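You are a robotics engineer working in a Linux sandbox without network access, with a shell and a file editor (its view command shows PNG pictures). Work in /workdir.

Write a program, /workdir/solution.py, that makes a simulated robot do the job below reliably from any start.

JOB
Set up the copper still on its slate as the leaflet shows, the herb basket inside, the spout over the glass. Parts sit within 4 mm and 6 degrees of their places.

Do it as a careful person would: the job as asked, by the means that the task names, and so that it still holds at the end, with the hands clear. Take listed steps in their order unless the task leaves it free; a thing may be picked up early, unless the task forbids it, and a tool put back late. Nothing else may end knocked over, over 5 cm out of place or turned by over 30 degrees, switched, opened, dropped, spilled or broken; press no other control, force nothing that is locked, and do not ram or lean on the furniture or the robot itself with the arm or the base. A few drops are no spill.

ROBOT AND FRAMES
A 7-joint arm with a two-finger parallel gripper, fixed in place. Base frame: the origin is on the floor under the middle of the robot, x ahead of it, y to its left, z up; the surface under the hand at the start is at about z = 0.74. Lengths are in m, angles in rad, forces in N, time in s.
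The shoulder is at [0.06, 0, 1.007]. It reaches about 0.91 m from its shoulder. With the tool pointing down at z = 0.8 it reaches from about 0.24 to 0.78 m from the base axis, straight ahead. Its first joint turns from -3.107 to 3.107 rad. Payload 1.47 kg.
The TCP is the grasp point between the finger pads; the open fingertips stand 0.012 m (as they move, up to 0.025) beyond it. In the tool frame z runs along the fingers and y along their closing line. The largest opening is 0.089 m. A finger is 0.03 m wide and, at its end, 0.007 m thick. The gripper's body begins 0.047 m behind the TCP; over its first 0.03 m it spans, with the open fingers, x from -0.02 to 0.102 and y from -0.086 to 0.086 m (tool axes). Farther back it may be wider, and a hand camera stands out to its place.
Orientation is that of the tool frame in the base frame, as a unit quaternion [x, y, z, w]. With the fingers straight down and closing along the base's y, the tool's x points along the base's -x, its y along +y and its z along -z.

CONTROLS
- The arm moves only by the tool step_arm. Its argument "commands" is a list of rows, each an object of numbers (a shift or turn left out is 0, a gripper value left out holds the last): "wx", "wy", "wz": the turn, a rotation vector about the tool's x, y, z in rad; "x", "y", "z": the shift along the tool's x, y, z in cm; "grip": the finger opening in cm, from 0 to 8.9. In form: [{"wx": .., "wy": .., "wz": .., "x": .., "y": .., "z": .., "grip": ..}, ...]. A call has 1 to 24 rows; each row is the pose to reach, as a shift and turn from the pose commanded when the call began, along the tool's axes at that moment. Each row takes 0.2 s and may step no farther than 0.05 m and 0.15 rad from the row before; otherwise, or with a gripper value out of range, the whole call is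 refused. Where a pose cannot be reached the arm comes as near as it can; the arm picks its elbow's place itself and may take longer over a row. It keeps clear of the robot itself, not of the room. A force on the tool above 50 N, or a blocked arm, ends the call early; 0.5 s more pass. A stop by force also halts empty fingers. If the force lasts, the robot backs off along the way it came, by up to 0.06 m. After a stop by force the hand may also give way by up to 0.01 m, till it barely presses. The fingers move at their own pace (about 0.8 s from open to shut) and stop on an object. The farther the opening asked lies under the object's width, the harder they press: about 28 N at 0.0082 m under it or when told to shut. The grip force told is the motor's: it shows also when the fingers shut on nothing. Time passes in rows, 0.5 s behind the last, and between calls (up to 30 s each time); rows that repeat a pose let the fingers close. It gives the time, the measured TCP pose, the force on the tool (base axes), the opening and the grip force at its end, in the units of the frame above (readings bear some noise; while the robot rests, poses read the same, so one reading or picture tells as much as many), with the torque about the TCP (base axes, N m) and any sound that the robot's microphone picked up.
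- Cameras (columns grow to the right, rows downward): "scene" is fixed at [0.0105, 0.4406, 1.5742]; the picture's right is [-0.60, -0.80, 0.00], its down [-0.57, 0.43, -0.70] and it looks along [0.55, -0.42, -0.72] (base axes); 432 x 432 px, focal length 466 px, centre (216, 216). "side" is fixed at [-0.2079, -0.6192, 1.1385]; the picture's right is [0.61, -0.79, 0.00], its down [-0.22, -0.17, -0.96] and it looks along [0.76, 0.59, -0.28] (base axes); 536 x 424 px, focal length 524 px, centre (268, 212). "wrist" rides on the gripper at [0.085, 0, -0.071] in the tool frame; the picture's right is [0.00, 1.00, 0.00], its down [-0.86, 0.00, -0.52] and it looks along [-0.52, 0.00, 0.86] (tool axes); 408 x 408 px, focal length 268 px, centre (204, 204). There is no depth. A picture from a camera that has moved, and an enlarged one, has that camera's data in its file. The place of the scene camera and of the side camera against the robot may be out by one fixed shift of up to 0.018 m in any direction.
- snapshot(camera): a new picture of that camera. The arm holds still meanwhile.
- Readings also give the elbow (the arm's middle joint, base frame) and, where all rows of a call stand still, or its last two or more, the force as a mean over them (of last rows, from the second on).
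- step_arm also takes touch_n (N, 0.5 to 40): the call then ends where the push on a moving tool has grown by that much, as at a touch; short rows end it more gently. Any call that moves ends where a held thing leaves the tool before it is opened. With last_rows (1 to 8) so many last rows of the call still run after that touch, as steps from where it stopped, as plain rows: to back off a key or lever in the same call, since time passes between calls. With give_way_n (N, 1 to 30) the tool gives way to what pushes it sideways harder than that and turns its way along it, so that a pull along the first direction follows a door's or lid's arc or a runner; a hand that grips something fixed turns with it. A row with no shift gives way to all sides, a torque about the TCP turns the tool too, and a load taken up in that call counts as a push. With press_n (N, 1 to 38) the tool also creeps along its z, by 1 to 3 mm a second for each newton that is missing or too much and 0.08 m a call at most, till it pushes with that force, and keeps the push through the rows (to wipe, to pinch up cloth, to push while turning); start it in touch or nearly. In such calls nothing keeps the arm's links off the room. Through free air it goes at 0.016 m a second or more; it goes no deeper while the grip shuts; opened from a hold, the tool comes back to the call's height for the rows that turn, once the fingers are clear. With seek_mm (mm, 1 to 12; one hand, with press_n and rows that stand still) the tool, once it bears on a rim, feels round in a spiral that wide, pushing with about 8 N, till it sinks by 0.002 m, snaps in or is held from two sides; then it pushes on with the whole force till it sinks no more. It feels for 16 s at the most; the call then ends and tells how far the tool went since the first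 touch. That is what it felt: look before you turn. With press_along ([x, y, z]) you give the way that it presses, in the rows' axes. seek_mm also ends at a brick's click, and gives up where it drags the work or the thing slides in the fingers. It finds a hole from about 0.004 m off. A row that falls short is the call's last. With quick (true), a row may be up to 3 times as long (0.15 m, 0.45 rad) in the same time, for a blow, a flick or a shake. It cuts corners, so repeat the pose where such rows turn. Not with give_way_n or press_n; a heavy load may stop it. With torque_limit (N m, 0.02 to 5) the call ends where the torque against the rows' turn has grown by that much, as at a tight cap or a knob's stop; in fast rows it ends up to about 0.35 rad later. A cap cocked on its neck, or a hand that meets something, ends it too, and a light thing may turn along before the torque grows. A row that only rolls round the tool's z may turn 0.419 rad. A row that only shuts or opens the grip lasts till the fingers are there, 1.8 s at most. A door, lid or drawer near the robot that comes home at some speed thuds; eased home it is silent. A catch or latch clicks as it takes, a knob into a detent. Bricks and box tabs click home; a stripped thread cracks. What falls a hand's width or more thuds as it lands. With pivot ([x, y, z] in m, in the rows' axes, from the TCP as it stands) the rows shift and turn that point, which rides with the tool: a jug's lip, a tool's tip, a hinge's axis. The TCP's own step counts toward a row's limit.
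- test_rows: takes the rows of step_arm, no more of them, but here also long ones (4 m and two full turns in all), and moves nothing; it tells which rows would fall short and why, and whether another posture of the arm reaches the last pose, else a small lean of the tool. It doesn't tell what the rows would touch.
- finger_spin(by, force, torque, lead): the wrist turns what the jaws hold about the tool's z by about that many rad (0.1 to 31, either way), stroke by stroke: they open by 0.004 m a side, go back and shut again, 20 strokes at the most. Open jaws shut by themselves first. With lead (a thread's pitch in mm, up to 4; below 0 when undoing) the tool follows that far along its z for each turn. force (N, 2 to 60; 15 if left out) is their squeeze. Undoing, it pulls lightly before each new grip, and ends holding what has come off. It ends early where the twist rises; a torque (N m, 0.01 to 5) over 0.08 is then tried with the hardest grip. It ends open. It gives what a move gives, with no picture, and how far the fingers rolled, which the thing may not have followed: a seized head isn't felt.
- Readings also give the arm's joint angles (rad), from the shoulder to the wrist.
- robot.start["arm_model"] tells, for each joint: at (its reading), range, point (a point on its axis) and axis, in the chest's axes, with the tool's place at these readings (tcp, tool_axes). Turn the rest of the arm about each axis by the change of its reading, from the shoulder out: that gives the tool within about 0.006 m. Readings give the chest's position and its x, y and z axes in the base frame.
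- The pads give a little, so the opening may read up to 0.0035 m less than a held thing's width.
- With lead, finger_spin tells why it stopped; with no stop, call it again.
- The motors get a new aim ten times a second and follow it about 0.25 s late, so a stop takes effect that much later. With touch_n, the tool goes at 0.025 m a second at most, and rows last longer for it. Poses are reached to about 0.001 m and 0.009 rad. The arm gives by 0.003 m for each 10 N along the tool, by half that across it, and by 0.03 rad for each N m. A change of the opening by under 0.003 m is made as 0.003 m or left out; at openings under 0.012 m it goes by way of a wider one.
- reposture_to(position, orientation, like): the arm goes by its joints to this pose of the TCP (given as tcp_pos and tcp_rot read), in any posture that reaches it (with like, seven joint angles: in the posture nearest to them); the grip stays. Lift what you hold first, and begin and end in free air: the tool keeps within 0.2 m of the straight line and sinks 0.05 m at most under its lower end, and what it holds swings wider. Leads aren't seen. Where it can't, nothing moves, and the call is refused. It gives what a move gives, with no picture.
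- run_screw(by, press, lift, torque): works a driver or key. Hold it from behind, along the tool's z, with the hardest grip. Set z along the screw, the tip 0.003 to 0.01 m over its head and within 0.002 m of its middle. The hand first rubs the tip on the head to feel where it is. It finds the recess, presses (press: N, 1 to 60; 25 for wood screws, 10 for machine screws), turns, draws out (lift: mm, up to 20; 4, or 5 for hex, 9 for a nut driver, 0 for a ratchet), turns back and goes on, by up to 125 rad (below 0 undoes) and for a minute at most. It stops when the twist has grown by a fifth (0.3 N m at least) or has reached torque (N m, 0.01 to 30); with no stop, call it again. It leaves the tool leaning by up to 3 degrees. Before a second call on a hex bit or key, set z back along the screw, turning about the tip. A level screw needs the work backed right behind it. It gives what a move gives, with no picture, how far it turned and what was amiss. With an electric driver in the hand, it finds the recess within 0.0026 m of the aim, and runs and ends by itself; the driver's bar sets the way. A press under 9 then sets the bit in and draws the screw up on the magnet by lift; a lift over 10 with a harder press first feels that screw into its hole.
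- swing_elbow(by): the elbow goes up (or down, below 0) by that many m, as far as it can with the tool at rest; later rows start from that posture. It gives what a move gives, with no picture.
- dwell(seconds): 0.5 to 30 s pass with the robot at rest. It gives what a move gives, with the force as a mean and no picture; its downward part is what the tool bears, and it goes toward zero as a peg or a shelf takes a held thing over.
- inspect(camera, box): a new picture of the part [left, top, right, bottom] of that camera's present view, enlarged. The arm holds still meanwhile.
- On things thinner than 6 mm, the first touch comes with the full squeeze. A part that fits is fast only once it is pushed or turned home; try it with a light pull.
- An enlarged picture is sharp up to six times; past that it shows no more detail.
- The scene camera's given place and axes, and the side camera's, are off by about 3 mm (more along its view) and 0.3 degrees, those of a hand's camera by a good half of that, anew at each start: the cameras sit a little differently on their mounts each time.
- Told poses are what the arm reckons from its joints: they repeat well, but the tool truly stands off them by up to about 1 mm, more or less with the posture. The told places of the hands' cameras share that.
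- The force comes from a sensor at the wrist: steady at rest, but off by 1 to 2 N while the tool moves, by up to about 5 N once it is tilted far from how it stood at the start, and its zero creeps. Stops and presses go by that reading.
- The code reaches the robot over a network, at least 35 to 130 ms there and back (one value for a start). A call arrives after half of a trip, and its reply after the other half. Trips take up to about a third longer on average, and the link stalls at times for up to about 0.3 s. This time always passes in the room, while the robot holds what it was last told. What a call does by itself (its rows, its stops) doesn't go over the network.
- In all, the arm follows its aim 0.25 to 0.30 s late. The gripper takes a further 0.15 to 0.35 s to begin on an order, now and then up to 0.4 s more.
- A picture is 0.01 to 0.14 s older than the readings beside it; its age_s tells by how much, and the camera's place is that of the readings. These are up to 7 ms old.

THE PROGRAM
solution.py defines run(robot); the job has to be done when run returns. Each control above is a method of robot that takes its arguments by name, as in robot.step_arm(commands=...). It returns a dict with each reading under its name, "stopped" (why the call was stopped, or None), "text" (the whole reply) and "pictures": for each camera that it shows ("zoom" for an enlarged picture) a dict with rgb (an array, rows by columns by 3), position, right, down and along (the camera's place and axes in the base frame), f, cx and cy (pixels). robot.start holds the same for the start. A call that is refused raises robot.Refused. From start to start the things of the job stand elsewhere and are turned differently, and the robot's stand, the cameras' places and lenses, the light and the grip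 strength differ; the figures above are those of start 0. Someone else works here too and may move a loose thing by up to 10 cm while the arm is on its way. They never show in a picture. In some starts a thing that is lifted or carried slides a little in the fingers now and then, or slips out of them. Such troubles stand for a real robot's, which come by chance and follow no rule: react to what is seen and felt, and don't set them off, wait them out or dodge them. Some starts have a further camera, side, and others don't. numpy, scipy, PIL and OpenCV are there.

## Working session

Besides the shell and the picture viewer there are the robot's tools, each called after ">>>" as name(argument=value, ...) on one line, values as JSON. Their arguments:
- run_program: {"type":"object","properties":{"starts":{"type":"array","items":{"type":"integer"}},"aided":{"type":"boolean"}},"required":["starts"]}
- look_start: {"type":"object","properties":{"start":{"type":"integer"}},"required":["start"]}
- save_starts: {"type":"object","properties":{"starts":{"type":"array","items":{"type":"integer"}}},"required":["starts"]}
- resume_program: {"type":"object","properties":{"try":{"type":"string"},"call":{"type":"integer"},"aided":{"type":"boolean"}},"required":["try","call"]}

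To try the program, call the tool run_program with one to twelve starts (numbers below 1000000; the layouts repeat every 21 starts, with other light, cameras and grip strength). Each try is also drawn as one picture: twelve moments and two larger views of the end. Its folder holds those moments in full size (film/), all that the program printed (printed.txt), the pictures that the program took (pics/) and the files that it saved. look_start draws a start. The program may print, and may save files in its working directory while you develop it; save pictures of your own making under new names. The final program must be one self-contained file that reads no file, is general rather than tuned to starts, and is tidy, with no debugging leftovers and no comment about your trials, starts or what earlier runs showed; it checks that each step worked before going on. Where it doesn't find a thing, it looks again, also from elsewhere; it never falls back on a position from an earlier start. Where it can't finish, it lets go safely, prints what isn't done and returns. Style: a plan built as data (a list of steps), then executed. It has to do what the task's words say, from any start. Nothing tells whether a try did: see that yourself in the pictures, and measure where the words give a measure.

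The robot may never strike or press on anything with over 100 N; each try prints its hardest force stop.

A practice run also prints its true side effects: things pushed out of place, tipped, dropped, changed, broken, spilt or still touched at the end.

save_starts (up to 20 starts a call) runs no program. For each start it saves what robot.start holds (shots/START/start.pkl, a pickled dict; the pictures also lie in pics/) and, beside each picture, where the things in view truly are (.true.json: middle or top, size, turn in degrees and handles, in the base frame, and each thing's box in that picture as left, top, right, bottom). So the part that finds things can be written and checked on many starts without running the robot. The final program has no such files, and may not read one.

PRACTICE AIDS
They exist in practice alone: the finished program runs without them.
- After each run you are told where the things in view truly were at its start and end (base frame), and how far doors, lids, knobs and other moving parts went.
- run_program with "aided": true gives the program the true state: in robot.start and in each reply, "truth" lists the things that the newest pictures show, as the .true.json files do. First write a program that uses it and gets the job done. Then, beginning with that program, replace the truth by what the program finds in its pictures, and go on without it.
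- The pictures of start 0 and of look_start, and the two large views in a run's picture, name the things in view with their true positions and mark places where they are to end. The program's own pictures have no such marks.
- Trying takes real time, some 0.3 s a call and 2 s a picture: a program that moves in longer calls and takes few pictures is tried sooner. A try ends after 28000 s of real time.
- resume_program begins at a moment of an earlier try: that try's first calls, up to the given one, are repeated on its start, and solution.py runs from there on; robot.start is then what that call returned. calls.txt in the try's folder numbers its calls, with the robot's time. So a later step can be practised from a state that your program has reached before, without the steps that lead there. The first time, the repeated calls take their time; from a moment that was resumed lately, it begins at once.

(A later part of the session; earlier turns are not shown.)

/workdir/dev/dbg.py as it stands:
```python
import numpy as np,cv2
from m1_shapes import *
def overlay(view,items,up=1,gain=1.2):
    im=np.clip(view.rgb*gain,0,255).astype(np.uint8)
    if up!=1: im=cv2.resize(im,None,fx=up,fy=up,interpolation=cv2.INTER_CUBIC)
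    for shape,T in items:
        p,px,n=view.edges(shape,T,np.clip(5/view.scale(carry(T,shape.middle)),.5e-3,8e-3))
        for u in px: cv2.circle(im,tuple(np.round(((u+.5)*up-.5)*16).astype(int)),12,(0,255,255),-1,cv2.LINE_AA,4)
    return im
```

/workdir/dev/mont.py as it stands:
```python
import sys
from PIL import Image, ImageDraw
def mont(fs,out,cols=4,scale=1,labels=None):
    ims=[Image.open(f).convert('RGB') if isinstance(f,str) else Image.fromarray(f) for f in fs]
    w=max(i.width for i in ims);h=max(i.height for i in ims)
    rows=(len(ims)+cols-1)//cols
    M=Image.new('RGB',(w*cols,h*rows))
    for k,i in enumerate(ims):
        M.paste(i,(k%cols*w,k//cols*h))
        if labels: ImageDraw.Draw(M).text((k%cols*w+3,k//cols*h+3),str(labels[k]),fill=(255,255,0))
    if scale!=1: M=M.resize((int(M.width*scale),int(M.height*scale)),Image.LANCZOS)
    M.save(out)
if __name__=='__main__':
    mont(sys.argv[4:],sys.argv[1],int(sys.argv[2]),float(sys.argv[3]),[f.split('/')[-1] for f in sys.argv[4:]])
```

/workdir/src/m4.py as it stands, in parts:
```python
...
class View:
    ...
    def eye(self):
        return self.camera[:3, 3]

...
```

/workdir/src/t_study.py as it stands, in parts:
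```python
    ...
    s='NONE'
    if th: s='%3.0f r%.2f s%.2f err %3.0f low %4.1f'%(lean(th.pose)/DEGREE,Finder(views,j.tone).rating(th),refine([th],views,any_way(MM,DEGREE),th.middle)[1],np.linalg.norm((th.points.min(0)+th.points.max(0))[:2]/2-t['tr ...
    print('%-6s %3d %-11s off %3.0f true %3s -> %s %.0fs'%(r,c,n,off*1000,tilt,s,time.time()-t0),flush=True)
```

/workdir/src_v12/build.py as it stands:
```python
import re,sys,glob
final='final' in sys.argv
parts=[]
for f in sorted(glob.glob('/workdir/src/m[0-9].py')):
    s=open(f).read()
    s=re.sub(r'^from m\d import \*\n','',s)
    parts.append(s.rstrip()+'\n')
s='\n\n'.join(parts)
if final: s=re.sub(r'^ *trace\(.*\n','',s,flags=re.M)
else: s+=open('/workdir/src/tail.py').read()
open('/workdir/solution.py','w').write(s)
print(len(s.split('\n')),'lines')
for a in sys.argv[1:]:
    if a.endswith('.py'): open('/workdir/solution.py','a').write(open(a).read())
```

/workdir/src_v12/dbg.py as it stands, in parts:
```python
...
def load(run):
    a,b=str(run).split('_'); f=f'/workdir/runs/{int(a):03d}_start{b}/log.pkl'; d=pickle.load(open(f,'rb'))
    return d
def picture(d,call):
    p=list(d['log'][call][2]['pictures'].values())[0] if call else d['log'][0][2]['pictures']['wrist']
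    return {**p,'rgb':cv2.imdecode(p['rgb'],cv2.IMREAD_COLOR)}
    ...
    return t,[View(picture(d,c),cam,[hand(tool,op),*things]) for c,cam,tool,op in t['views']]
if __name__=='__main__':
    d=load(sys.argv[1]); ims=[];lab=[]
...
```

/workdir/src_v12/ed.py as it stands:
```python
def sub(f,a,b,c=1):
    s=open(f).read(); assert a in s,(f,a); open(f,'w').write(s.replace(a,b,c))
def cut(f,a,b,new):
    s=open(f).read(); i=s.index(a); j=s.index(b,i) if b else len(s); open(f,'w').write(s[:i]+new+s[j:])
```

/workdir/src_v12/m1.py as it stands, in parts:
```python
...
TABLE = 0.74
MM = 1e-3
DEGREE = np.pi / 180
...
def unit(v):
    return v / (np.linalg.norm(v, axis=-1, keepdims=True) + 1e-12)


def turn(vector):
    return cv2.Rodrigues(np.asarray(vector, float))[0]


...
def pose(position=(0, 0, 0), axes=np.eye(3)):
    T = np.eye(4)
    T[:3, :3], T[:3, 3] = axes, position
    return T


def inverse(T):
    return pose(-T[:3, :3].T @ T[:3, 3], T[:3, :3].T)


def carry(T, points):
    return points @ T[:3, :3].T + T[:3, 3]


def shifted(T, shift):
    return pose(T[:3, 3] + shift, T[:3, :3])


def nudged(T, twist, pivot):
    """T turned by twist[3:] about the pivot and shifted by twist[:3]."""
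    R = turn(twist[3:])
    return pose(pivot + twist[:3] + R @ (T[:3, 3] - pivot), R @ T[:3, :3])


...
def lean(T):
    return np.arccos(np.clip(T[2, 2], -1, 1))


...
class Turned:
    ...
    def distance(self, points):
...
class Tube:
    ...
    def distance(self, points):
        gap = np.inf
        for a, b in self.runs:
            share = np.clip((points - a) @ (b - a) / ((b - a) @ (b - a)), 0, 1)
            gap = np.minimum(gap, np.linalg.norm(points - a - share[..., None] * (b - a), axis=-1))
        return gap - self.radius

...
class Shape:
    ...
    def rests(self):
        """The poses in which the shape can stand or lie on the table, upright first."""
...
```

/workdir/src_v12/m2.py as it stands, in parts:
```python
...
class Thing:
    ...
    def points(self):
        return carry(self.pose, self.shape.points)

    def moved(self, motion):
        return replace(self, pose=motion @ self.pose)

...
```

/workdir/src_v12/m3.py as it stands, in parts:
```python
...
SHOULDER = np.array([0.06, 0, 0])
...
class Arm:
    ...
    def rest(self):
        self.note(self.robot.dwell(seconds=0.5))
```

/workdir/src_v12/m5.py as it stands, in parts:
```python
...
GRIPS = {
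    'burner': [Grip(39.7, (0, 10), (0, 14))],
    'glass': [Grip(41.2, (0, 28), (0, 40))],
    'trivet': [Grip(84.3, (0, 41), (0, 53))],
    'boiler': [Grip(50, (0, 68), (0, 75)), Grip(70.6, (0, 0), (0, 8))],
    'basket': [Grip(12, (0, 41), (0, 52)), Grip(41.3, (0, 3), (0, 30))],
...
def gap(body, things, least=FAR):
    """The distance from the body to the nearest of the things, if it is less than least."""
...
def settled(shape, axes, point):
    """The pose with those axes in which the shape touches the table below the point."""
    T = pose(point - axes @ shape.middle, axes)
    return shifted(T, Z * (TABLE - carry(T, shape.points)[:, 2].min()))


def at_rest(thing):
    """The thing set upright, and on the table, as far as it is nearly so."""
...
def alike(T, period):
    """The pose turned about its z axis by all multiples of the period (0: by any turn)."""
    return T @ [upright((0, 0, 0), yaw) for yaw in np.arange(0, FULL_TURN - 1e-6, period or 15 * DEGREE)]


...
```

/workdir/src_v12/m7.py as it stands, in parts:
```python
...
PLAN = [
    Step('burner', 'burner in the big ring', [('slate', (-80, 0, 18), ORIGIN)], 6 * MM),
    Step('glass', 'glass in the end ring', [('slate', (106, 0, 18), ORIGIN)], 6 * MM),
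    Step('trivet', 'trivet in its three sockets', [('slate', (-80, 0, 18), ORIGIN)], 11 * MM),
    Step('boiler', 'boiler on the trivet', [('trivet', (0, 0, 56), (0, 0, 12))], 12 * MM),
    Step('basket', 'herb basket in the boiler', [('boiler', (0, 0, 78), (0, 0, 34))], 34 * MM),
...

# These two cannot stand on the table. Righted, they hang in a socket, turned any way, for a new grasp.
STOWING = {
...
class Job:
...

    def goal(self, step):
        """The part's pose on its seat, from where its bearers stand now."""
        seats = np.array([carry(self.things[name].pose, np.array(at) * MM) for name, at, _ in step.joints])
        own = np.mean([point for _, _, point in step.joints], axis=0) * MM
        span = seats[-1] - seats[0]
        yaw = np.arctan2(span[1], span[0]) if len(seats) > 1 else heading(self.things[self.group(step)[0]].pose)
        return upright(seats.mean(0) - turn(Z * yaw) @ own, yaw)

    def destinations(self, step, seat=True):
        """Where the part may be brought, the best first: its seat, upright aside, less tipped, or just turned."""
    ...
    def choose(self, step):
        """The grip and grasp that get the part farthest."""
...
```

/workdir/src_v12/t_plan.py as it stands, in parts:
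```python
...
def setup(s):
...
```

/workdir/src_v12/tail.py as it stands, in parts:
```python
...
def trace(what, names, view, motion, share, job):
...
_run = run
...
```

>>> run_program(starts=[10,11,12,13,14,15,16,17,18,19,25,26], aided=true)

```text
start 10: the program ran to its end; ended at 958 s after 579 calls; force stops 0; side effects: none; picture: runs/016_start10/film.png
truly, at the start (base frame, m): spirit burner middle [0.417, -0.091, 0.759], turned -171.0 degrees; collecting glass middle [0.327, -0.296, 0.762], turned -29.0 degrees; iron trivet middle [0.483, 0.259, 0.768], turned -12.0 degrees; copper boiler middle [0.502, 0.071, 0.779], turned 19.0 degrees; herb basket middle [0.706, 0.301, 0.767], turned -98.0 degrees; onion dome middle [0.509, -0.456, 0.776], turned 105.0 degrees; cooling pot middle [0.517, -0.602, 0.787], turned -174.0 degrees; swan neck pipe middle [0.631, -0.467, 0.803], turned -73.0 degrees; thermometer middle [0.651, -0.385, 0.756], turned -140.0 degrees; slate still base middle [0.55, -0.15, 0.778], turned -90.0 degrees
truly, at the end (base frame, m): spirit burner middle [0.55, -0.069, 0.777], turned 174.0 degrees; collecting glass middle [0.55, -0.255, 0.78], turned -45.0 degrees; iron trivet middle [0.553, -0.07, 0.786], turned -90.0 degrees; copper boiler middle [0.549, -0.071, 0.841], turned -9.0 degrees; herb basket middle [0.549, -0.071, 0.873], turned 136.0 degrees; onion dome middle [0.55, -0.071, 0.904], turned 143.0 degrees; cooling pot middle [0.55, -0.208, 0.855], turned -91.0 degrees; swan neck pipe middle [0.55, -0.13, 0.936], turned -90.0 degrees; thermometer middle [0.55, -0.069, 0.98], turned -90.0 degrees; slate still base middle [0.55, -0.15, 0.778], turned -90.0 degrees
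basket stopped in row 6: the held thing left the tool; the commande
basket stopped in row 13: the held thing left the tool; the command
dome stopped in row 4: the held thing left the tool; the commande
dome the dome slipped out
dome stopped in row 1: the held thing left the tool; the commande
calls 580 cpu 252 sim 958

start 11: the program ran to its end; ended at 548 s after 360 calls; force stops 0; side effects: none; picture: runs/016_start11/film.png
truly, at the start (base frame, m): spirit burner middle [0.646, 0.246, 0.759], turned 160.0 degrees; collecting glass middle [0.391, 0.022, 0.762], turned -159.0 degrees; iron trivet middle [0.336, 0.418, 0.768], turned 142.0 degrees; copper boiler middle [0.541, 0.275, 0.779], turned -15.0 degrees; herb basket middle [0.65, 0.388, 0.767], turned 102.0 degrees; onion dome middle [0.36, -0.203, 0.776], turned 167.0 degrees; cooling pot middle [0.573, -0.183, 0.787], turned 162.0 degrees; swan neck pipe middle [0.695, -0.233, 0.803], turned -90.0 degrees; thermometer middle [0.478, -0.304, 0.756], turned -52.0 degrees
truly, at the end (base frame, m): spirit burner middle [0.55, 0.13, 0.777], turned 145.0 degrees; collecting glass middle [0.55, -0.055, 0.78], turned 159.0 degrees; iron trivet middle [0.549, 0.127, 0.786], turned 150.0 degrees; copper boiler middle [0.55, 0.13, 0.841], turned -30.0 degrees; herb basket middle [0.549, 0.13, 0.873], turned 88.0 degrees; onion dome middle [0.55, 0.13, 0.904], turned -148.0 degrees; cooling pot middle [0.549, -0.008, 0.855], turned -90.0 degrees; swan neck pipe middle [0.55, 0.07, 0.936], turned -90.0 degrees; thermometer middle [0.55, 0.13, 0.98], turned -91.0 degrees; slate still base middle [0.55, 0.05, 0.778], turned -90.0 degrees
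glass the glass is not where it was
calls 361 cpu 194 sim 548

start 12: the program ran to its end; ended at 567 s after 371 calls; force stops 0; side effects: none; picture: runs/016_start12/film.png
truly, at the start (base frame, m): spirit burner middle [0.715, 0.094, 0.759], turned 58.0 degrees; collecting glass middle [0.569, -0.391, 0.762], turned 127.0 degrees; iron trivet middle [0.453, 0.495, 0.768], turned -171.0 degrees; copper boiler middle [0.539, 0.314, 0.779], turned -115.0 degrees; herb basket middle [0.666, 0.305, 0.767], turned 69.0 degrees; onion dome middle [0.698, -0.341, 0.776], turned -90.0 degrees; cooling pot middle [0.552, -0.25, 0.787], turned 96.0 degrees; swan neck pipe middle [0.704, -0.114, 0.803], turned -88.0 degrees; thermometer middle [0.568, -0.136, 0.756], turned -178.0 degrees; slate still base middle [0.55, 0.05, 0.778], turned -90.0 degrees; pipe holder middle [0.705, -0.139, 0.774], turned -88.0 degrees
truly, at the end (base frame, m): spirit burner middle [0.55, 0.13, 0.777], turned 28.0 degrees; collecting glass middle [0.55, -0.056, 0.78], turned 112.0 degrees; iron trivet middle [0.549, 0.128, 0.786], turned 150.0 degrees; copper boiler middle [0.551, 0.131, 0.841], turned -131.0 degrees; herb basket middle [0.55, 0.132, 0.873], turned 55.0 degrees; onion dome middle [0.551, 0.131, 0.904], turned -33.0 degrees; cooling pot middle [0.55, -0.008, 0.855], turned -89.0 degrees; swan neck pipe middle [0.551, 0.071, 0.936], turned -91.0 degrees; thermometer middle [0.553, 0.131, 0.98], turned -91.0 degrees; slate still base middle [0.55, 0.05, 0.778], turned -90.0 degrees
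dome stopped in row 4: the held thing left the tool; the commande
calls 372 cpu 220 sim 567

start 13: the program ran to its end; ended at 487 s after 333 calls; force stops 0; side effects: none; picture: runs/016_start13/film.png
truly, at the start (base frame, m): spirit burner middle [0.695, 0.163, 0.759], turned -45.0 degrees; collecting glass middle [0.706, -0.005, 0.762], turned -132.0 degrees; iron trivet middle [0.454, 0.284, 0.768], turned -112.0 degrees; copper boiler middle [0.646, 0.292, 0.779], turned -81.0 degrees; herb basket middle [0.623, 0.419, 0.767], turned 97.0 degrees; onion dome middle [0.463, -0.232, 0.776], turned 15.0 degrees; cooling pot middle [0.388, -0.037, 0.787], turned -132.0 degrees; swan neck pipe middle [0.578, -0.244, 0.803], turned -72.0 degrees; thermometer middle [0.718, -0.179, 0.756], turned -81.0 degrees; pipe holder middle [0.586, -0.268, 0.774], turned -72.0 degrees; slate still base middle [0.55, 0.05, 0.778], turned -90.0 degrees
truly, at the end (base frame, m): spirit burner middle [0.55, 0.131, 0.777], turned -30.0 degrees; collecting glass middle [0.55, -0.056, 0.78], turned 168.0 degrees; iron trivet middle [0.554, 0.13, 0.786], turned -90.0 degrees; copper boiler middle [0.551, 0.131, 0.841], turned -96.0 degrees; herb basket middle [0.552, 0.13, 0.873], turned 82.0 degrees; onion dome middle [0.552, 0.131, 0.904], turned 60.0 degrees; cooling pot middle [0.551, -0.008, 0.855], turned -89.0 degrees; swan neck pipe middle [0.552, 0.071, 0.936], turned -91.0 degrees; thermometer middle [0.553, 0.131, 0.98], turned -91.0 degrees; slate still base middle [0.55, 0.05, 0.778], turned -90.0 degrees
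calls 334 cpu 198 sim 487

start 14: the program ran to its end; ended at 576 s after 336 calls; force stops 0; side effects: none; picture: runs/016_start14/film.png
truly, at the start (base frame, m): spirit burner middle [0.466, 0.25, 0.759], turned 39.0 degrees; collecting glass middle [0.778, -0.464, 0.762], turned 6.0 degrees; iron trivet middle [0.58, 0.347, 0.768], turned -95.0 degrees; copper boiler middle [0.612, 0.185, 0.779], turned -87.0 degrees; herb basket middle [0.781, 0.228, 0.767], turned -44.0 degrees; onion dome middle [0.462, -0.437, 0.776], turned -168.0 degrees; cooling pot middle [0.4, -0.24, 0.787], turned -61.0 degrees; swan neck pipe middle [0.657, -0.345, 0.803], turned -89.0 degrees; thermometer middle [0.583, -0.473, 0.756], turned 15.0 degrees; slate still base middle [0.55, -0.05, 0.778], turned -90.0 degrees
truly, at the end (base frame, m): spirit burner middle [0.549, 0.03, 0.777], turned 9.0 degrees; collecting glass middle [0.551, -0.156, 0.78], turned -54.0 degrees; iron trivet middle [0.554, 0.03, 0.786], turned -90.0 degrees; copper boiler middle [0.551, 0.03, 0.841], turned -102.0 degrees; herb basket middle [0.551, 0.03, 0.873], turned -59.0 degrees; onion dome middle [0.551, 0.031, 0.904], turned -123.0 degrees; cooling pot middle [0.55, -0.107, 0.855], turned -89.0 degrees; swan neck pipe middle [0.55, -0.029, 0.936], turned -91.0 degrees; thermometer middle [0.551, 0.031, 0.98], turned -90.0 degrees; slate still base middle [0.55, -0.05, 0.778], turned -90.0 degrees
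calls 337 cpu 186 sim 576

start 15: the program ran to its end; ended at 504 s after 333 calls; force stops 0; side effects: none; picture: runs/016_start15/film.png
truly, at the start (base frame, m): spirit burner middle [0.74, 0.201, 0.759], turned 41.0 degrees; collecting glass middle [0.578, -0.24, 0.762], turned 111.0 degrees; iron trivet middle [0.505, 0.357, 0.768], turned -163.0 degrees; copper boiler middle [0.766, 0.335, 0.779], turned -32.0 degrees; herb basket middle [0.623, 0.42, 0.767], turned 142.0 degrees; onion dome middle [0.538, -0.359, 0.776], turned 25.0 degrees; cooling pot middle [0.732, 0.032, 0.787], turned 172.0 degrees; swan neck pipe middle [0.739, -0.22, 0.803], turned -96.0 degrees; thermometer middle [0.714, -0.093, 0.756], turned 8.0 degrees; slate still base middle [0.6, 0.05, 0.778], turned -90.0 degrees
truly, at the end (base frame, m): spirit burner middle [0.599, 0.13, 0.777], turned 41.0 degrees; collecting glass middle [0.6, -0.056, 0.78], turned 81.0 degrees; iron trivet middle [0.598, 0.128, 0.786], turned 150.0 degrees; copper boiler middle [0.599, 0.131, 0.841], turned -47.0 degrees; herb basket middle [0.599, 0.131, 0.873], turned 127.0 degrees; onion dome middle [0.598, 0.131, 0.904], turned 70.0 degrees; cooling pot middle [0.6, -0.009, 0.855], turned -91.0 degrees; swan neck pipe middle [0.6, 0.07, 0.936], turned -89.0 degrees; thermometer middle [0.598, 0.131, 0.98], turned -91.0 degrees; slate still base middle [0.6, 0.05, 0.778], turned -90.0 degrees
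calls 334 cpu 183 sim 504

start 16: the program ran to its end; ended at 560 s after 362 calls; force stops 0; side effects: none; picture: runs/016_start16/film.png
truly, at the start (base frame, m): spirit burner middle [0.671, 0.227, 0.759], turned -165.0 degrees; collecting glass middle [0.688, 0.125, 0.762], turned -100.0 degrees; iron trivet middle [0.356, 0.447, 0.768], turned -137.0 degrees; copper boiler middle [0.637, 0.374, 0.779], turned 62.0 degrees; herb basket middle [0.51, 0.494, 0.767], turned -107.0 degrees; onion dome middle [0.389, -0.122, 0.776], turned 43.0 degrees; cooling pot middle [0.555, -0.36, 0.787], turned -78.0 degrees; swan neck pipe middle [0.658, -0.153, 0.803], turned -109.0 degrees; thermometer middle [0.71, -0.356, 0.756], turned 154.0 degrees; pipe holder middle [0.65, -0.176, 0.774], turned -109.0 degrees; slate still base middle [0.55, 0.1, 0.778], turned -90.0 degrees
truly, at the end (base frame, m): spirit burner middle [0.55, 0.18, 0.777], turned 162.0 degrees; collecting glass middle [0.551, -0.005, 0.78], turned -173.0 degrees; iron trivet middle [0.548, 0.177, 0.786], turned 150.0 degrees; copper boiler middle [0.551, 0.18, 0.841], turned 48.0 degrees; herb basket middle [0.551, 0.18, 0.873], turned -137.0 degrees; onion dome middle [0.551, 0.18, 0.904], turned 69.0 degrees; cooling pot middle [0.55, 0.042, 0.855], turned -90.0 degrees; swan neck pipe middle [0.55, 0.12, 0.936], turned -90.0 degrees; thermometer middle [0.551, 0.18, 0.98], turned -91.0 degrees; slate still base middle [0.55, 0.1, 0.778], turned -90.0 degrees
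burner the burner is not where it was
calls 363 cpu 196 sim 560

start 17: the program ran to its end; ended at 1133 s after 603 calls; force stops 0; side effects: none; picture: runs/016_start17/film.png
truly, at the start (base frame, m): spirit burner middle [0.68, 0.096, 0.759], turned 37.0 degrees; collecting glass middle [0.743, -0.184, 0.762], turned 85.0 degrees; iron trivet middle [0.363, 0.296, 0.768], turned -113.0 degrees; copper boiler middle [0.708, 0.469, 0.779], turned -180.0 degrees; herb basket middle [0.673, 0.192, 0.767], turned 173.0 degrees; onion dome middle [0.334, 0.032, 0.776], turned -171.0 degrees; cooling pot middle [0.847, -0.182, 0.787], turned 8.0 degrees; swan neck pipe middle [0.657, -0.2, 0.803], turned -108.0 degrees; thermometer middle [0.603, -0.376, 0.756], turned -161.0 degrees; slate still base middle [0.55, 0.05, 0.778], turned -90.0 degrees; pipe holder middle [0.649, -0.224, 0.774], turned -108.0 degrees
truly, at the end (base frame, m): spirit burner middle [0.55, 0.13, 0.777], turned 37.0 degrees; collecting glass middle [0.55, -0.055, 0.78], turned 46.0 degrees; iron trivet middle [0.549, 0.127, 0.786], turned 150.0 degrees; copper boiler middle [0.551, 0.131, 0.841], turned 165.0 degrees; herb basket middle [0.551, 0.131, 0.873], turned 173.0 degrees; onion dome middle [0.551, 0.131, 0.904], turned -155.0 degrees; cooling pot middle [0.55, -0.008, 0.855], turned -89.0 degrees; swan neck pipe middle [0.551, 0.07, 0.936], turned -91.0 degrees; thermometer middle [0.552, 0.13, 0.98], turned -91.0 degrees; slate still base middle [0.55, 0.05, 0.778], turned -90.0 degrees
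trivet stopped in row 11: the held thing left the tool; the command
trivet stopped in row 9: the held thing left the tool; the commande
pot stopped in row 5: the held thing left the tool; the commande
calls 604 cpu 388 sim 1133

start 18: the simulator could not run this start; take another

start 19: the program ran to its end; ended at 545 s after 357 calls; force stops 0; side effects: none; picture: runs/016_start19/film.png
truly, at the start (base frame, m): spirit burner middle [0.672, 0.011, 0.759], turned -134.0 degrees; collecting glass middle [0.468, -0.365, 0.762], turned 40.0 degrees; iron trivet middle [0.389, 0.184, 0.768], turned -63.0 degrees; copper boiler middle [0.654, 0.198, 0.779], turned 20.0 degrees; herb basket middle [0.374, 0.041, 0.767], turned 53.0 degrees; onion dome middle [0.565, -0.276, 0.776], turned 38.0 degrees; cooling pot middle [0.373, -0.064, 0.787], turned -179.0 degrees; swan neck pipe middle [0.683, -0.306, 0.803], turned -96.0 degrees; thermometer middle [0.657, -0.163, 0.756], turned -156.0 degrees; slate still base middle [0.55, -0.05, 0.778], turned -90.0 degrees
truly, at the end (base frame, m): spirit burner middle [0.55, 0.03, 0.777], turned -118.0 degrees; collecting glass middle [0.55, -0.156, 0.78], turned 28.0 degrees; iron trivet middle [0.553, 0.03, 0.786], turned -90.0 degrees; copper boiler middle [0.55, 0.03, 0.841], turned 6.0 degrees; herb basket middle [0.55, 0.029, 0.873], turned 53.0 degrees; onion dome middle [0.551, 0.03, 0.904], turned 69.0 degrees; cooling pot middle [0.551, -0.108, 0.855], turned -90.0 degrees; swan neck pipe middle [0.551, -0.029, 0.936], turned -89.0 degrees; thermometer middle [0.55, 0.031, 0.98], turned -91.0 degrees; slate still base middle [0.55, -0.05, 0.778], turned -90.0 degrees
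glass the glass is not where it was
calls 358 cpu 204 sim 545

start 25: the program ran to its end; ended at 607 s after 371 calls; force stops 0; side effects: none; picture: runs/016_start25/film.png
truly, at the start (base frame, m): spirit burner middle [0.356, 0.285, 0.759], turned 171.0 degrees; collecting glass middle [0.788, -0.237, 0.762], turned -168.0 degrees; iron trivet middle [0.523, 0.488, 0.768], turned 90.0 degrees; copper boiler middle [0.654, 0.337, 0.779], turned -65.0 degrees; herb basket middle [0.443, 0.28, 0.767], turned -29.0 degrees; onion dome middle [0.473, -0.205, 0.776], turned 135.0 degrees; cooling pot middle [0.348, 0.112, 0.787], turned -171.0 degrees; swan neck pipe middle [0.575, -0.195, 0.803], turned -83.0 degrees; thermometer middle [0.583, -0.377, 0.756], turned 120.0 degrees; slate still base middle [0.55, 0.05, 0.778], turned -90.0 degrees; pipe holder middle [0.578, -0.22, 0.774], turned -83.0 degrees
truly, at the end (base frame, m): spirit burner middle [0.549, 0.13, 0.777], turned 141.0 degrees; collecting glass middle [0.549, -0.056, 0.78], turned 148.0 degrees; iron trivet middle [0.548, 0.133, 0.786], turned 30.0 degrees; copper boiler middle [0.55, 0.131, 0.841], turned -82.0 degrees; herb basket middle [0.55, 0.13, 0.873], turned -68.0 degrees; onion dome middle [0.55, 0.13, 0.904], turned 180.0 degrees; cooling pot middle [0.55, -0.008, 0.855], turned -91.0 degrees; swan neck pipe middle [0.551, 0.07, 0.936], turned -90.0 degrees; thermometer middle [0.551, 0.13, 0.98], turned -91.0 degrees; slate still base middle [0.55, 0.05, 0.778], turned -90.0 degrees
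basket the basket is not between the fingers
calls 372 cpu 200 sim 607

start 26: the program ran to its end; ended at 591 s after 376 calls; force stops 0; side effects: none; picture: runs/016_start26/film.png
truly, at the start (base frame, m): spirit burner middle [0.446, 0.296, 0.759], turned 65.0 degrees; collecting glass middle [0.763, -0.208, 0.762], turned -150.0 degrees; iron trivet middle [0.437, 0.449, 0.768], turned 79.0 degrees; copper boiler middle [0.682, 0.301, 0.779], turned 98.0 degrees; herb basket middle [0.653, 0.455, 0.767], turned 110.0 degrees; onion dome middle [0.567, -0.389, 0.776], turned 54.0 degrees; cooling pot middle [0.415, -0.127, 0.787], turned -162.0 degrees; swan neck pipe middle [0.669, -0.11, 0.803], turned -89.0 degrees; thermometer middle [0.539, -0.297, 0.756], turned 179.0 degrees; slate still base middle [0.55, 0.1, 0.778], turned -90.0 degrees
truly, at the end (base frame, m): spirit burner middle [0.55, 0.18, 0.777], turned 50.0 degrees; collecting glass middle [0.55, -0.006, 0.78], turned 165.0 degrees; iron trivet middle [0.549, 0.183, 0.786], turned 30.0 degrees; copper boiler middle [0.551, 0.179, 0.841], turned 92.0 degrees; herb basket middle [0.551, 0.179, 0.873], turned 95.0 degrees; onion dome middle [0.55, 0.179, 0.904], turned 115.0 degrees; cooling pot middle [0.551, 0.042, 0.855], turned -90.0 degrees; swan neck pipe middle [0.55, 0.12, 0.936], turned -90.0 degrees; thermometer middle [0.549, 0.179, 0.98], turned -91.0 degrees; slate still base middle [0.55, 0.1, 0.778], turned -90.0 degrees
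boiler stopped in row 4: the held thing left the tool; the commande
calls 377 cpu 204 sim 591
```

```bash
cd /workdir/runs; ls 016_start18 2>&1 | head; grep -E "boiler|dome|pipe|thermometer|trivet" 016_start13/trace.txt | sed -n '/gripped/,$p' | sed -E 's/ +/ /g' | grep -v gripped | cut -c1-125; grep calibrate 016_*/trace.txt | sed -E 's/ +/ /g'
```

```text
pics
printed.txt
solution.py
trace.txt
121 load trivet 0.72 d [-0.16 0.25 0.53] r [-0.13 0.07 0.01] err [-2.51 3.77 -0.54] yaw 0.1 tilt 0.2/0
126 load trivet 0.67 d [ 0.16 -0.04 -0.1 ] r [ 0.02 0.06 -0.01] err [-4.37 2.96 -0.63] yaw -0.2 tilt 0.1/0
129 load trivet 0.64 d [-0.04 0.04 -0.04] r [-0.09 -0.03 -0.08] err [-4.59 2.94 0.21] yaw -0.1 tilt 0.0/0
133 lowered trivet 0.01 stopped in row 18: the force on the tool changed b
137 measure trivet 0.64 d [0.28 0.29 0. ] r [0. 0. 0.15] err [-4.46 2.92 0. ] yaw -0.1 tilt 0.0/0
141 measure boiler 0.75 d [0.22 0.64 0. ] r [ 0. 0. -0.] err [ 0.79 -0.78 0. ] yaw 0.0 tilt 0.0/0
148 measure boiler 0.75 d [0.19 0.19 0. ] r [ 0. 0. -0.] err [ 0.98 -0.59 0. ] yaw -0.0 tilt 0.0/0
152 load boiler 0.76 d [0.32 0.28 0.22] r [-0.09 0.34 0.01] err [ 0.92 -0.57 0.18] yaw 0.0 tilt 0.4/0
157 load boiler 0.75 d [ 0.27 -0.04 -0.02] r [ 0.02 0.17 -0. ] err [ 0.8 -0.25 -0.9 ] yaw -0.0 tilt 0.3/1
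160 load boiler 0.76 d [-0.06 -0. 0.02] r [ 0.02 -0.03 -0. ] err [ 1.15 -0.91 -0.92] yaw -0.0 tilt 0.3/0
160 measure trivet 0.66 d [0.5 0.02 0. ] r [0. 0. 0.01] err [-4.55 2.85 0. ] yaw 0.0 tilt 0.0/0
164 lowered boiler -0.82 stopped in row 19: the force on the tool changed b
168 measure boiler 0.67 d [ 0.63 -0.03 0. ] r [0. 0. 0.] err [ 0.73 -1.04 0. ] yaw -0.0 tilt 0.0/0
191 measure boiler 0.71 d [-0.21 -0.18 0. ] r [ 0. 0. -0.] err [ 0.8 -1.23 0. ] yaw 0.0 tilt 0.0/0
204 measure dome 0.66 d [ 0.45 -0.04 0. ] r [0. 0. 0.] err [ 0.74 -1.04 0. ] yaw -0.0 tilt 0.0/0
211 measure dome 0.71 d [ 0.05 -0.15 0. ] r [0. 0. 0.] err [ 0.79 -1.2 0. ] yaw 0.0 tilt 0.0/0
215 load dome 0.75 d [-0.29 0.18 0.47] r [-0.02 0.03 -0.04] err [ 0.45 -0.29 -0.26] yaw 0.0 tilt 0.0/0
221 load dome 0.78 d [ 0.07 -0.01 -0.07] r [ 0.01 0.03 -0. ] err [ 0.32 -0.99 -0.29] yaw -0.0 tilt 0.3/0
224 load dome 0.76 d [ 0.07 0.03 -0.01] r [ 0. 0.06 -0. ] err [ 0.69 -0.94 -0.79] yaw -0.0 tilt 0.3/0
224 measure boiler 0.66 d [0.28 0.2 0. ] r [ 0. 0. -0.] err [ 0.91 -1.16 0. ] yaw 0.0 tilt 0.0/0
229 lowered dome -0.39 stopped in row 17: the force on the tool changed b
233 measure dome 0.74 d [-0.07 0.53 0. ] r [ 0. 0. -0.] err [ 0.84 -0.63 0. ] yaw 0.0 tilt 0.0/0
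268 measure pipe 0.79 d [0.09 0.65 0. ] r [ 0. 0. -0.35] err [-0.34 -0.33 -0.5 ] yaw 0.2 tilt 0.0/0
275 measure pipe 0.73 d [-0.07 -0.05 0. ] r [0. 0. 0.06] err [-0.36 -0.35 -0.5 ] yaw 0.3 tilt 0.0/0
279 load pipe 0.72 d [ 0.89 -1.47 0.09] r [0.93 0.97 0.36] err [-0.64 -0.74 1.01] yaw -0.1 tilt 1.3/1
284 load pipe 0.73 d [ 0.14 -0.09 -0.11] r [ 0.13 0.04 -0.04] err [-0.06 -1. 0.25] yaw -0.4 tilt 0.5/1
287 load pipe 0.69 d [-0.26 0.11 -0.19] r [-0.12 -0.46 0.01] err [ 0.5 -1.06 0.74] yaw 0.1 tilt 0.6/1
287 measure dome 0.77 d [0.09 0.22 0. ] r [0. 0. 0.] err [1. 0.27 0. ] yaw 0.0 tilt 0.0/0
291 lowered pipe 0.86 stopped in row 21: the force on the tool changed b
295 measure pipe 0.75 d [ 0.51 -0.31 0. ] r [ 0. 0. -0.26] err [-0.47 -0.96 -0.5 ] yaw 0.1 tilt 0.0/0
299 measure thermometer 0.75 d [-0.61 0.27 0. ] r [0. 0. 6.4] err [-0.04 -0.9 0.05] yaw 2.4 tilt 0.0/0
302 measure thermometer 0.70 d [0.15 0.03 0. ] r [ 0. 0. -3.12] err [ 0.11 -0.87 0.05] yaw -0.7 tilt 0.0/0
309 measure thermometer 0.81 d [ 0.46 -0.01 0. ] r [0. 0. 0.98] err [ 0.58 -0.88 0.05] yaw 0.3 tilt 0.0/0
313 load thermometer 0.75 d [ 0. 0.12 -0.14] r [ 0.16 -0.07 -0.41] err [ 0.34 -0.69 0.39] yaw 0.7 tilt 0.2/1
319 load thermometer 0.85 d [-0.04 -0.06 -0.04] r [ 0.14 -0.07 -0.03] err [ 0.1 -0.33 0.04] yaw 0.6 tilt 0.6/1
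322 load thermometer 0.85 d [ 0.16 -0.05 0.01] r [ 0.09 0.24 -0.16] err [ 0.67 -0.99 -0.27] yaw 0.8 tilt 0.5/0
322 measure pipe 0.78 d [ 0. -0.08 0. ] r [0. 0. 0.01] err [-0.04 -1.01 -0.5 ] yaw -0.1 tilt 0.0/0
327 lowered thermometer -0.02 stopped in row 1: the force on the tool changed by
331 measure thermometer 0.86 d [0.39 0.2 0. ] r [ 0. 0. -0.11] err [ 0.52 -0.82 0.05] yaw 0.5 tilt 0.0/0
016_start10/trace.txt: 45 calibrate slate 0.00 [-0.41 0.27 -0.17] [-0.21 -0.06 -0.01]
016_start11/trace.txt: 45 calibrate slate 0.00 [ 0.04 -0.95 -3.74] [-0.14 -0.05 -0.04]
016_start12/trace.txt: 45 calibrate slate 0.00 [ 0.63 0.44 -1.5 ] [0.11 0.08 0. ]
016_start13/trace.txt: 45 calibrate slate 0.00 [ 0.62 -1.47 -2.29] [ 0.01 -0.07 -0.07]
016_start14/trace.txt: 45 calibrate slate 0.00 [ 0.8 -1.14 -0.1 ] [-0.15 0.11 0.02]
016_start15/trace.txt: 45 calibrate slate 0.00 [ 0.32 -0.03 1.29] [-0.18 0.05 0.04]
016_start16/trace.txt: 45 calibrate slate 0.00 [ 1.89 1.52 -2.95] [-0.06 0.13 0.02]
016_start17/trace.txt: 45 calibrate slate 0.00 [ 0.87 -0.65 -0.96] [-0.1 -0.1 -0.1]
016_start18/trace.txt: 45 calibrate slate 0.00 [-0.95 -2.5 -1.16] [ 0.1 -0.06 0. ]
016_start19/trace.txt: 45 calibrate slate 0.00 [-0.48 0.31 -6.2 ] [-0.17 -0.09 -0.05]
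016_start25/trace.txt: 45 calibrate slate 0.00 [ 0.55 0.4 -1.75] [-0.11 -0.02 -0.03]
016_start26/trace.txt: 45 calibrate slate 0.00 [-2.14 -0.16 -2.71] [-0.19 -0.17 -0.03]
```

```bash
cd /workdir/runs; tail -8 016_start18/trace.txt | sed -E 's/ +/ /g' | cut -c1-200; cat 016_start18/printed.txt; ls -la --time-style=full-iso 016_start18 016_start18/pics | tail -8; ls -la --time-style=full-iso 016_start1[79]/trace.txt; tail -3 012_start10/trace.txt | sed -E 's/ +/ /g'| cut -c1-200; free -m; df -h /workdir | tail -1; du -sh /workdir/runs; dmesg 2>/dev/null | tail -3; cat /sys/fs/cgroup/memory.events /sys/fs/cgroup/memory.max /sys/fs/cgroup/memory.peak 2>/dev/null
```

```text
 45 measure slate 0.88 d [3.22 5.32 0.86] r [0.12 0.09 0.22] err [-0.36 4. 1.36] yaw 0.2 tilt 0.1/0
 45 measure slate 0.88 d [0.4 2.61 0.34] r [0.01 0.03 0.28] err [-3.23 1.36 0.84] yaw 0.3 tilt 0.0/0
 45 measure slate 0.87 d [ 2.32 -1.48 0.23] r [-0.08 -0.02 0.17] err [-1.33 -2.67 0.73] yaw 0.1 tilt 0.1/0
 45 measure slate 0.85 d [ 6.08 -0.52 1.09] r [0.05 0.05 0.18] err [ 2.46 -1.79 1.59] yaw 0.2 tilt 0.1/0
 45 calibrate slate 0.00 [-0.95 -2.5 -1.16] [ 0.1 -0.06 0. ]
 45 find holder 0.31 all [0.31 0.19 0.12 0.1 0.06] leans [0, 0, 0, 0, 0] err [ 0.03 0.37 -0.5 ] yaw -0.4 tilt 0/0
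 45 find pipe 0.34 all [0.34 0.03 0.01 0.04 0.04 0.03] leans [0, 0, 0, 0, 0, 0] err [-0.13 0.37 -0.5 ] yaw -0.4 tilt 0/0
 45 find boiler 0.39 all [0.39 0.11 0.09] leans [0, 0, 0] err [-0.62 0.63 0. ] yaw 0.0 tilt 0/0
-rw-r--r-- 1 agent agent    197 1970-01-01 00:00:00.000000000 +0000 044_zoom.json
-rw-r--r-- 1 agent agent 192428 1970-01-01 00:00:00.000000000 +0000 044_zoom.png
-rw-r--r-- 1 agent agent    200 1970-01-01 00:00:00.000000000 +0000 048_zoom.json
-rw-r--r-- 1 agent agent 189686 1970-01-01 00:00:00.000000000 +0000 048_zoom.png
-rw-r--r-- 1 agent agent    202 1970-01-01 00:00:00.000000000 +0000 052_zoom.json
-rw-r--r-- 1 agent agent 194399 1970-01-01 00:00:00.000000000 +0000 052_zoom.png
-rw-r--r-- 1 agent agent    197 1970-01-01 00:00:00.000000000 +0000 056_zoom.json
-rw-r--r-- 1 agent agent 193065 1970-01-01 00:00:00.000000000 +0000 056_zoom.png
-rw-r--r-- 1 agent agent 19093 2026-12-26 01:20:37.464645940 +0000 016_start17/trace.txt
-rw-r--r-- 1 agent agent 12381 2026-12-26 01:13:28.028627828 +0000 016_start19/trace.txt
 33 find slate 0.46 all [0.46 0.12 0.07 0.1 0.08] leans [0, 0, 0, 0, 0] err [ 1.25 -0.86 0.5 ] yaw -0.1 tilt 0/0
 33 find leaflet 0.37 all [0.37 0.2 0.07 0.12 0.06] leans [0, 0, 0, 0, 0] err [-17.88 -0.09 -2.15] yaw 0.3 tilt 0/0
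 45 measure slate 0.77 d [-2.8 0.56 -1.03] r [-0.16 0.36 -0. ] err [-1.3 -0.2 -0.53] yaw -0.1 tilt 0.4/0
               total        used        free      shared  buff/cache   available
Mem:            3984         376        3387          13         446        3608
Swap:              0           0           0
/dev/vda        252G  3.3G   78G   5% /
1.9G	/workdir/runs
```

```bash
cd /workdir/src && cat > t_replay.py <<'E'
import sys,resource,time; sys.path.insert(0,'/workdir/src')
from dbg import *
class End(Exception): pass
class Replay:
    class Refused(Exception): pass
    def __init__(s,d): s.d=d; s.k=0; s.start=s.rep(0)
    def rep(s,k):
        r=dict(s.d['log'][k][2])
        if r.get('pictures'): r['pictures']={n:{**p,'rgb':cv2.imdecode(p['rgb'],cv2.IMREAD_COLOR)} for n,p in r['pictures'].items()}
        return r
    def __getattr__(s,name):
        def call(**kw):
            s.k+=1
            if s.k>=len(s.d['log']) or s.d['log'][s.k][0]!=name: raise End(s.k)
            return s.rep(s.k)
        return call
rss=lambda:resource.getrusage(resource.RUSAGE_SELF).ru_maxrss//1024
if __name__=='__main__':
    d=load(sys.argv[1]); print('loaded',rss()); last=[0]; t0=time.process_time()
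    def tr(what,names,*a):
        if rss()>last[0]+15 or what=='gripped': print(what,names[0],rss(),'MB %.0fs'%(time.process_time()-t0)); last[0]=rss()
    S.trace=tr; S.Job.look=S._look
    try: S._run(Replay(d))
    except End as e: print('end',e)
    print(rss())
E
OMP_NUM_THREADS=1 python t_replay.py 16_19
```

```text
loaded 118
find slate 333 MB 9s
find leaflet 353 MB 14s
find pipe 386 MB 24s
gripped burner 389 MB 69s
gripped glass 389 MB 80s
gripped trivet 389 MB 82s
gripped boiler 389 MB 84s
gripped basket 389 MB 85s
gripped dome 389 MB 87s
gripped pot 389 MB 90s
gripped pipe 389 MB 92s
gripped thermometer 389 MB 96s
389
```

```bash
cd /workdir/src && cat > /tmp/e5.py <<'E'
import sys; sys.path.insert(0,'/workdir/src')
from ed import *
sub('m7.py','''    def goal(self, step):
        """The part's pose on its seat, from where its bearers stand now."""
        seats = np.array([carry(self.things[name].pose, np.array(at) * MM) for name, at, _ in step.joints])
''','''    def plumbed(self, point):
        """The point moved within a joint's play toward the slate's nearest axis, so that plays do not add up."""
        off = min((carry(self.things['slate'].pose, AXES) - point) * [1, 1, 0], key=np.linalg.norm)
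        return point + unit(off) * min(np.linalg.norm(off), PLAY)

    def goal(self, step):
        """The part's pose on its seat, from where its bearers stand now."""
        seats = np.array([carry(self.things[name].pose, np.array(at) * MM) for name, at, _ in step.joints])
        if step in PLAN:
            seats = np.array([self.plumbed(seat) for seat in seats])
''')
sub('m7.py','''# These two cannot''','''AXES = np.array([(-80, 0, 0), (40, 0, 0), (106, 0, 0)]) * MM  # where the parts stack up on the slate
PLAY = 0.4 * MM

# These two cannot''')
sub('m7.py',''']

AXES''',''']
AXES''')
E
python /tmp/e5.py; python build.py; ls ../shots | tr '\n' ' '; cat > t_fall.py <<'E'
from t_plan import *
from scipy.optimize import minimize
S.trace=lambda *a:None
def scene(s,name):
    job=setup(s)
    if not job: return None,None
    for step in PLAN:
        if step.part==name: return job,step
        job.things[step.part].pose=job.goal(step); job.built.append(step.part)
def fall(job,name,rng):
    p=job.things[name]; sh=p.shape; pts=sh.points[rng.permutation(len(sh.points))[:500]]; com=sh.points.mean(0)
    others=[t for t in job.planner.others(name) if np.linalg.norm(t.middle-p.middle)<t.shape.radius+.3]
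    for _ in range(50):
        if name=='pipe':
            sg=rng.choice([-1,1]); T=p.pose@pose((rng.normal(0,.015),-sg*rng.uniform(.0,.04),rng.uniform(.005,.03)),turn(Z*rng.normal(0,.25))@turn(X*sg*rng.uniform(1.1,1.7)))
        else:
            a=rng.uniform(0,7); rest=sh.rests()[rng.integers(1,3)]
            T=shifted(settled(sh,turn(Z*rng.uniform(0,7))@rest[:3,:3],p.middle+rng.uniform(0,.15)*np.array([np.cos(a),np.sin(a),0])),Z*.002)
        w=carry(T,pts)
        if min([w[:,2].min()-TABLE]+[o.distance(w).min() for o in others])>0: break
    c=carry(T,com); P=lambda x:nudged(T,x*[1,1,1,20,20,20]*MM,c)
    def E(x):
        U=P(x); w=carry(U,pts); near=[o for o in others if np.linalg.norm(o.middle-w[0])<o.shape.radius+2*sh.radius]
        pen=sum((np.minimum(d,0)**2).sum() for d in [w[:,2]-TABLE]+[o.distance(w) for o in near])
        return carry(U,com)[2]/MM+pen/MM**2*.5+.002*(x[0]**2+x[1]**2)
    x=np.zeros(6)
    for _ in range(3): x=minimize(E,x,method='Nelder-Mead',options=dict(initial_simplex=x+np.r_[np.zeros((1,6)),np.eye(6)*3],maxfev=500)).x
    return P(x)
if __name__=='__main__':
    name=sys.argv[1]; out=[]
    for s in sorted(map(int,__import__('os').listdir('../shots'))):
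        job,step=scene(s,name)
        if not job or s>20: continue
        for k in range(int(sys.argv[2])):
            T=fall(job,name,np.random.default_rng(s*10+k)); out.append((s,T))
    pickle.dump(out,open(f'/tmp/fall_{name}.pkl','wb')); print([round(lean(T)/DEGREE) for _,T in out])
E
time OMP_NUM_THREADS=1 python t_fall.py pipe 2
```

```text
1789 lines
0 1 10 11 12 13 14 15 16 17 18 19 2 3 4 5 6 7 8 9 [94, 94, 94, 94, 95, 94, 94, 95, 92, 92, 96, 82, 95, 94, 101, 95, 96, 67, 94, 109, 100, 94, 96, 94, 107, 79, 97, 94, 93, 95, 94, 93, 96, 95, 109, 98]
real	0m37.465s
user	0m37.297s
sys	0m0.064s
```

```bash
cd /workdir/src && cat > t_fallplan.py <<'E'
from t_fall import *
import io,contextlib
def flop(p,g):
    if lean(g)<.05 : return g
    r=max(p.shape.rests(),key=lambda T:T[2,:3]@g[2,:3]); r=max(alike(inverse(pose(axes=r[:3,:3])),0),key=lambda T:np.trace(T[:3,:3]@g[:3,:3])); return settled(p.shape,r[:3,:3].T,carry(g,p.shape.middle))
def plan(job,step):
    p=job.things[step.part]; out='%3.0f r%.2f'%(lean(p.pose)/DEGREE,np.hypot(*(p.middle-SHOULDER)[:2])); t=time.time()
    for _ in range(5):
        try: grip,grasp=job.choose(step)
        except Mishap: out+=' NONE '+str({k:round(gap(p,[v])*1000) for k,v in job.things.items() if v is not p and gap(p,[v])<.03}); break
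        job.grip=grip; load=p.moved(inverse(p.pose@grasp)); dest,goal=next((d,g) for d in job.destinations(step) for g in [job.planner.goal(load,grip,grasp,d,slack=MM)[0]] if g is not None)
        out+=' g%d>%s'%(GRIPS[p.name].index(grip),'seat' if dest.step is step else 'hang' if dest.step else '%.0f'%(lean(goal)/DEGREE))
        if dest.step is step: break
        p.pose=flop(p,goal)
    return out+' %.0fs'%(time.time()-t)
if __name__=='__main__':
    name=sys.argv[1]; cases=pickle.load(open(f'/tmp/fall_{name}.pkl','rb')); k,m=int(sys.argv[2]),int(sys.argv[3]); only=list(map(int,sys.argv[4:]))
    for i,(s,T) in [c for c in enumerate(cases) if not only or c[0] in only][k::m]:
        job,step=scene(s,name); job.things[name].pose=T; job.things[name]=at_rest(job.things[name]); print('%2d s%-2d'%(i,s),plan(job,step),flush=True)
E
cat > fp.sh <<'E'
export OMP_NUM_THREADS=1; n=$1; shift; (python t_fallplan.py $n 0 2 $@ > /tmp/f0.txt & python t_fallplan.py $n 1 2 $@ > /tmp/f1.txt; wait); sort -n /tmp/f0.txt /tmp/f1.txt
E
time bash fp.sh pipe
```

```text
 0 s0   94 r0.62 g0>94 g1>hang g0>seat 9s
 1 s0   94 r0.75 NONE {'holder': 2, 'leaflet': 9} 7s
 2 s1   94 r0.73 NONE {'holder': 7, 'leaflet': 6} 15s
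 3 s1   94 r0.60 g0>94 g1>hang g0>seat 8s
 4 s2   95 r0.55 g1>hang g0>seat 1s
 5 s2   94 r0.68 g0>94 g1>hang g0>seat 7s
 6 s4   94 r0.46 g1>hang g0>seat 1s
 7 s4   95 r0.62 g0>95 g1>hang g0>seat 8s
 8 s5   92 r0.59 g1>hang g0>seat 1s
 9 s5   92 r0.65 g0>92 g1>hang g0>seat 21s
10 s6   96 r0.60 g0>96 g1>hang g0>seat 55s
11 s6   82 r0.60 g0>82 g1>hang g0>seat 83s
12 s7   95 r0.72 NONE {'holder': 1, 'leaflet': 14} 17s
13 s7   94 r0.60 g1>hang g0>seat 1s
14 s8  101 r0.69 NONE {'holder': -1, 'leaflet': -2} 27s
15 s8   95 r0.57 g1>hang g0>seat 1s
16 s9   96 r0.60 g0>hang g0>seat 25s
17 s9   67 r0.56 g1>hang g0>seat 2s
18 s10  94 r0.79 NONE {'thermometer': 17, 'holder': 1} 8s
19 s10 109 r0.70 g1>hang g0>seat 0s
20 s12 100 r0.73 NONE {'holder': -1, 'leaflet': 5} 6s
21 s12  94 r0.58 NONE {'thermometer': 17, 'slate': -2, 'holder': 11} 12s
22 s13  96 r0.57 g0>hang g0>seat 1s
23 s13  94 r0.53 g1>hang g0>seat 1s
24 s14 107 r0.64 g1>hang g0>seat 1s
25 s14  79 r0.65 g0>hang g0>seat 1s
26 s15  97 r0.66 g1>hang g0>seat 1s
27 s15  94 r0.77 NONE {'holder': 0, 'leaflet': 7} 7s
28 s16  93 r0.56 g0>hang g0>seat 2s
29 s16  95 r0.53 g0>95 g1>hang g0>seat 9s
30 s17  94 r0.56 g0>94 g1>hang g0>seat 9s
31 s17  93 r0.54 g0>hang g0>seat 1s
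32 s18  96 r0.65 g0>hang g0>seat 1s
33 s18  95 r0.64 g0>95 g1>hang g0>seat 29s
34 s19 109 r0.63 g1>hang g0>seat 1s
35 s19  98 r0.64 g1>hang g0>seat 3s
real	3m20.642s
user	6m15.999s
sys	0m0.130s
```

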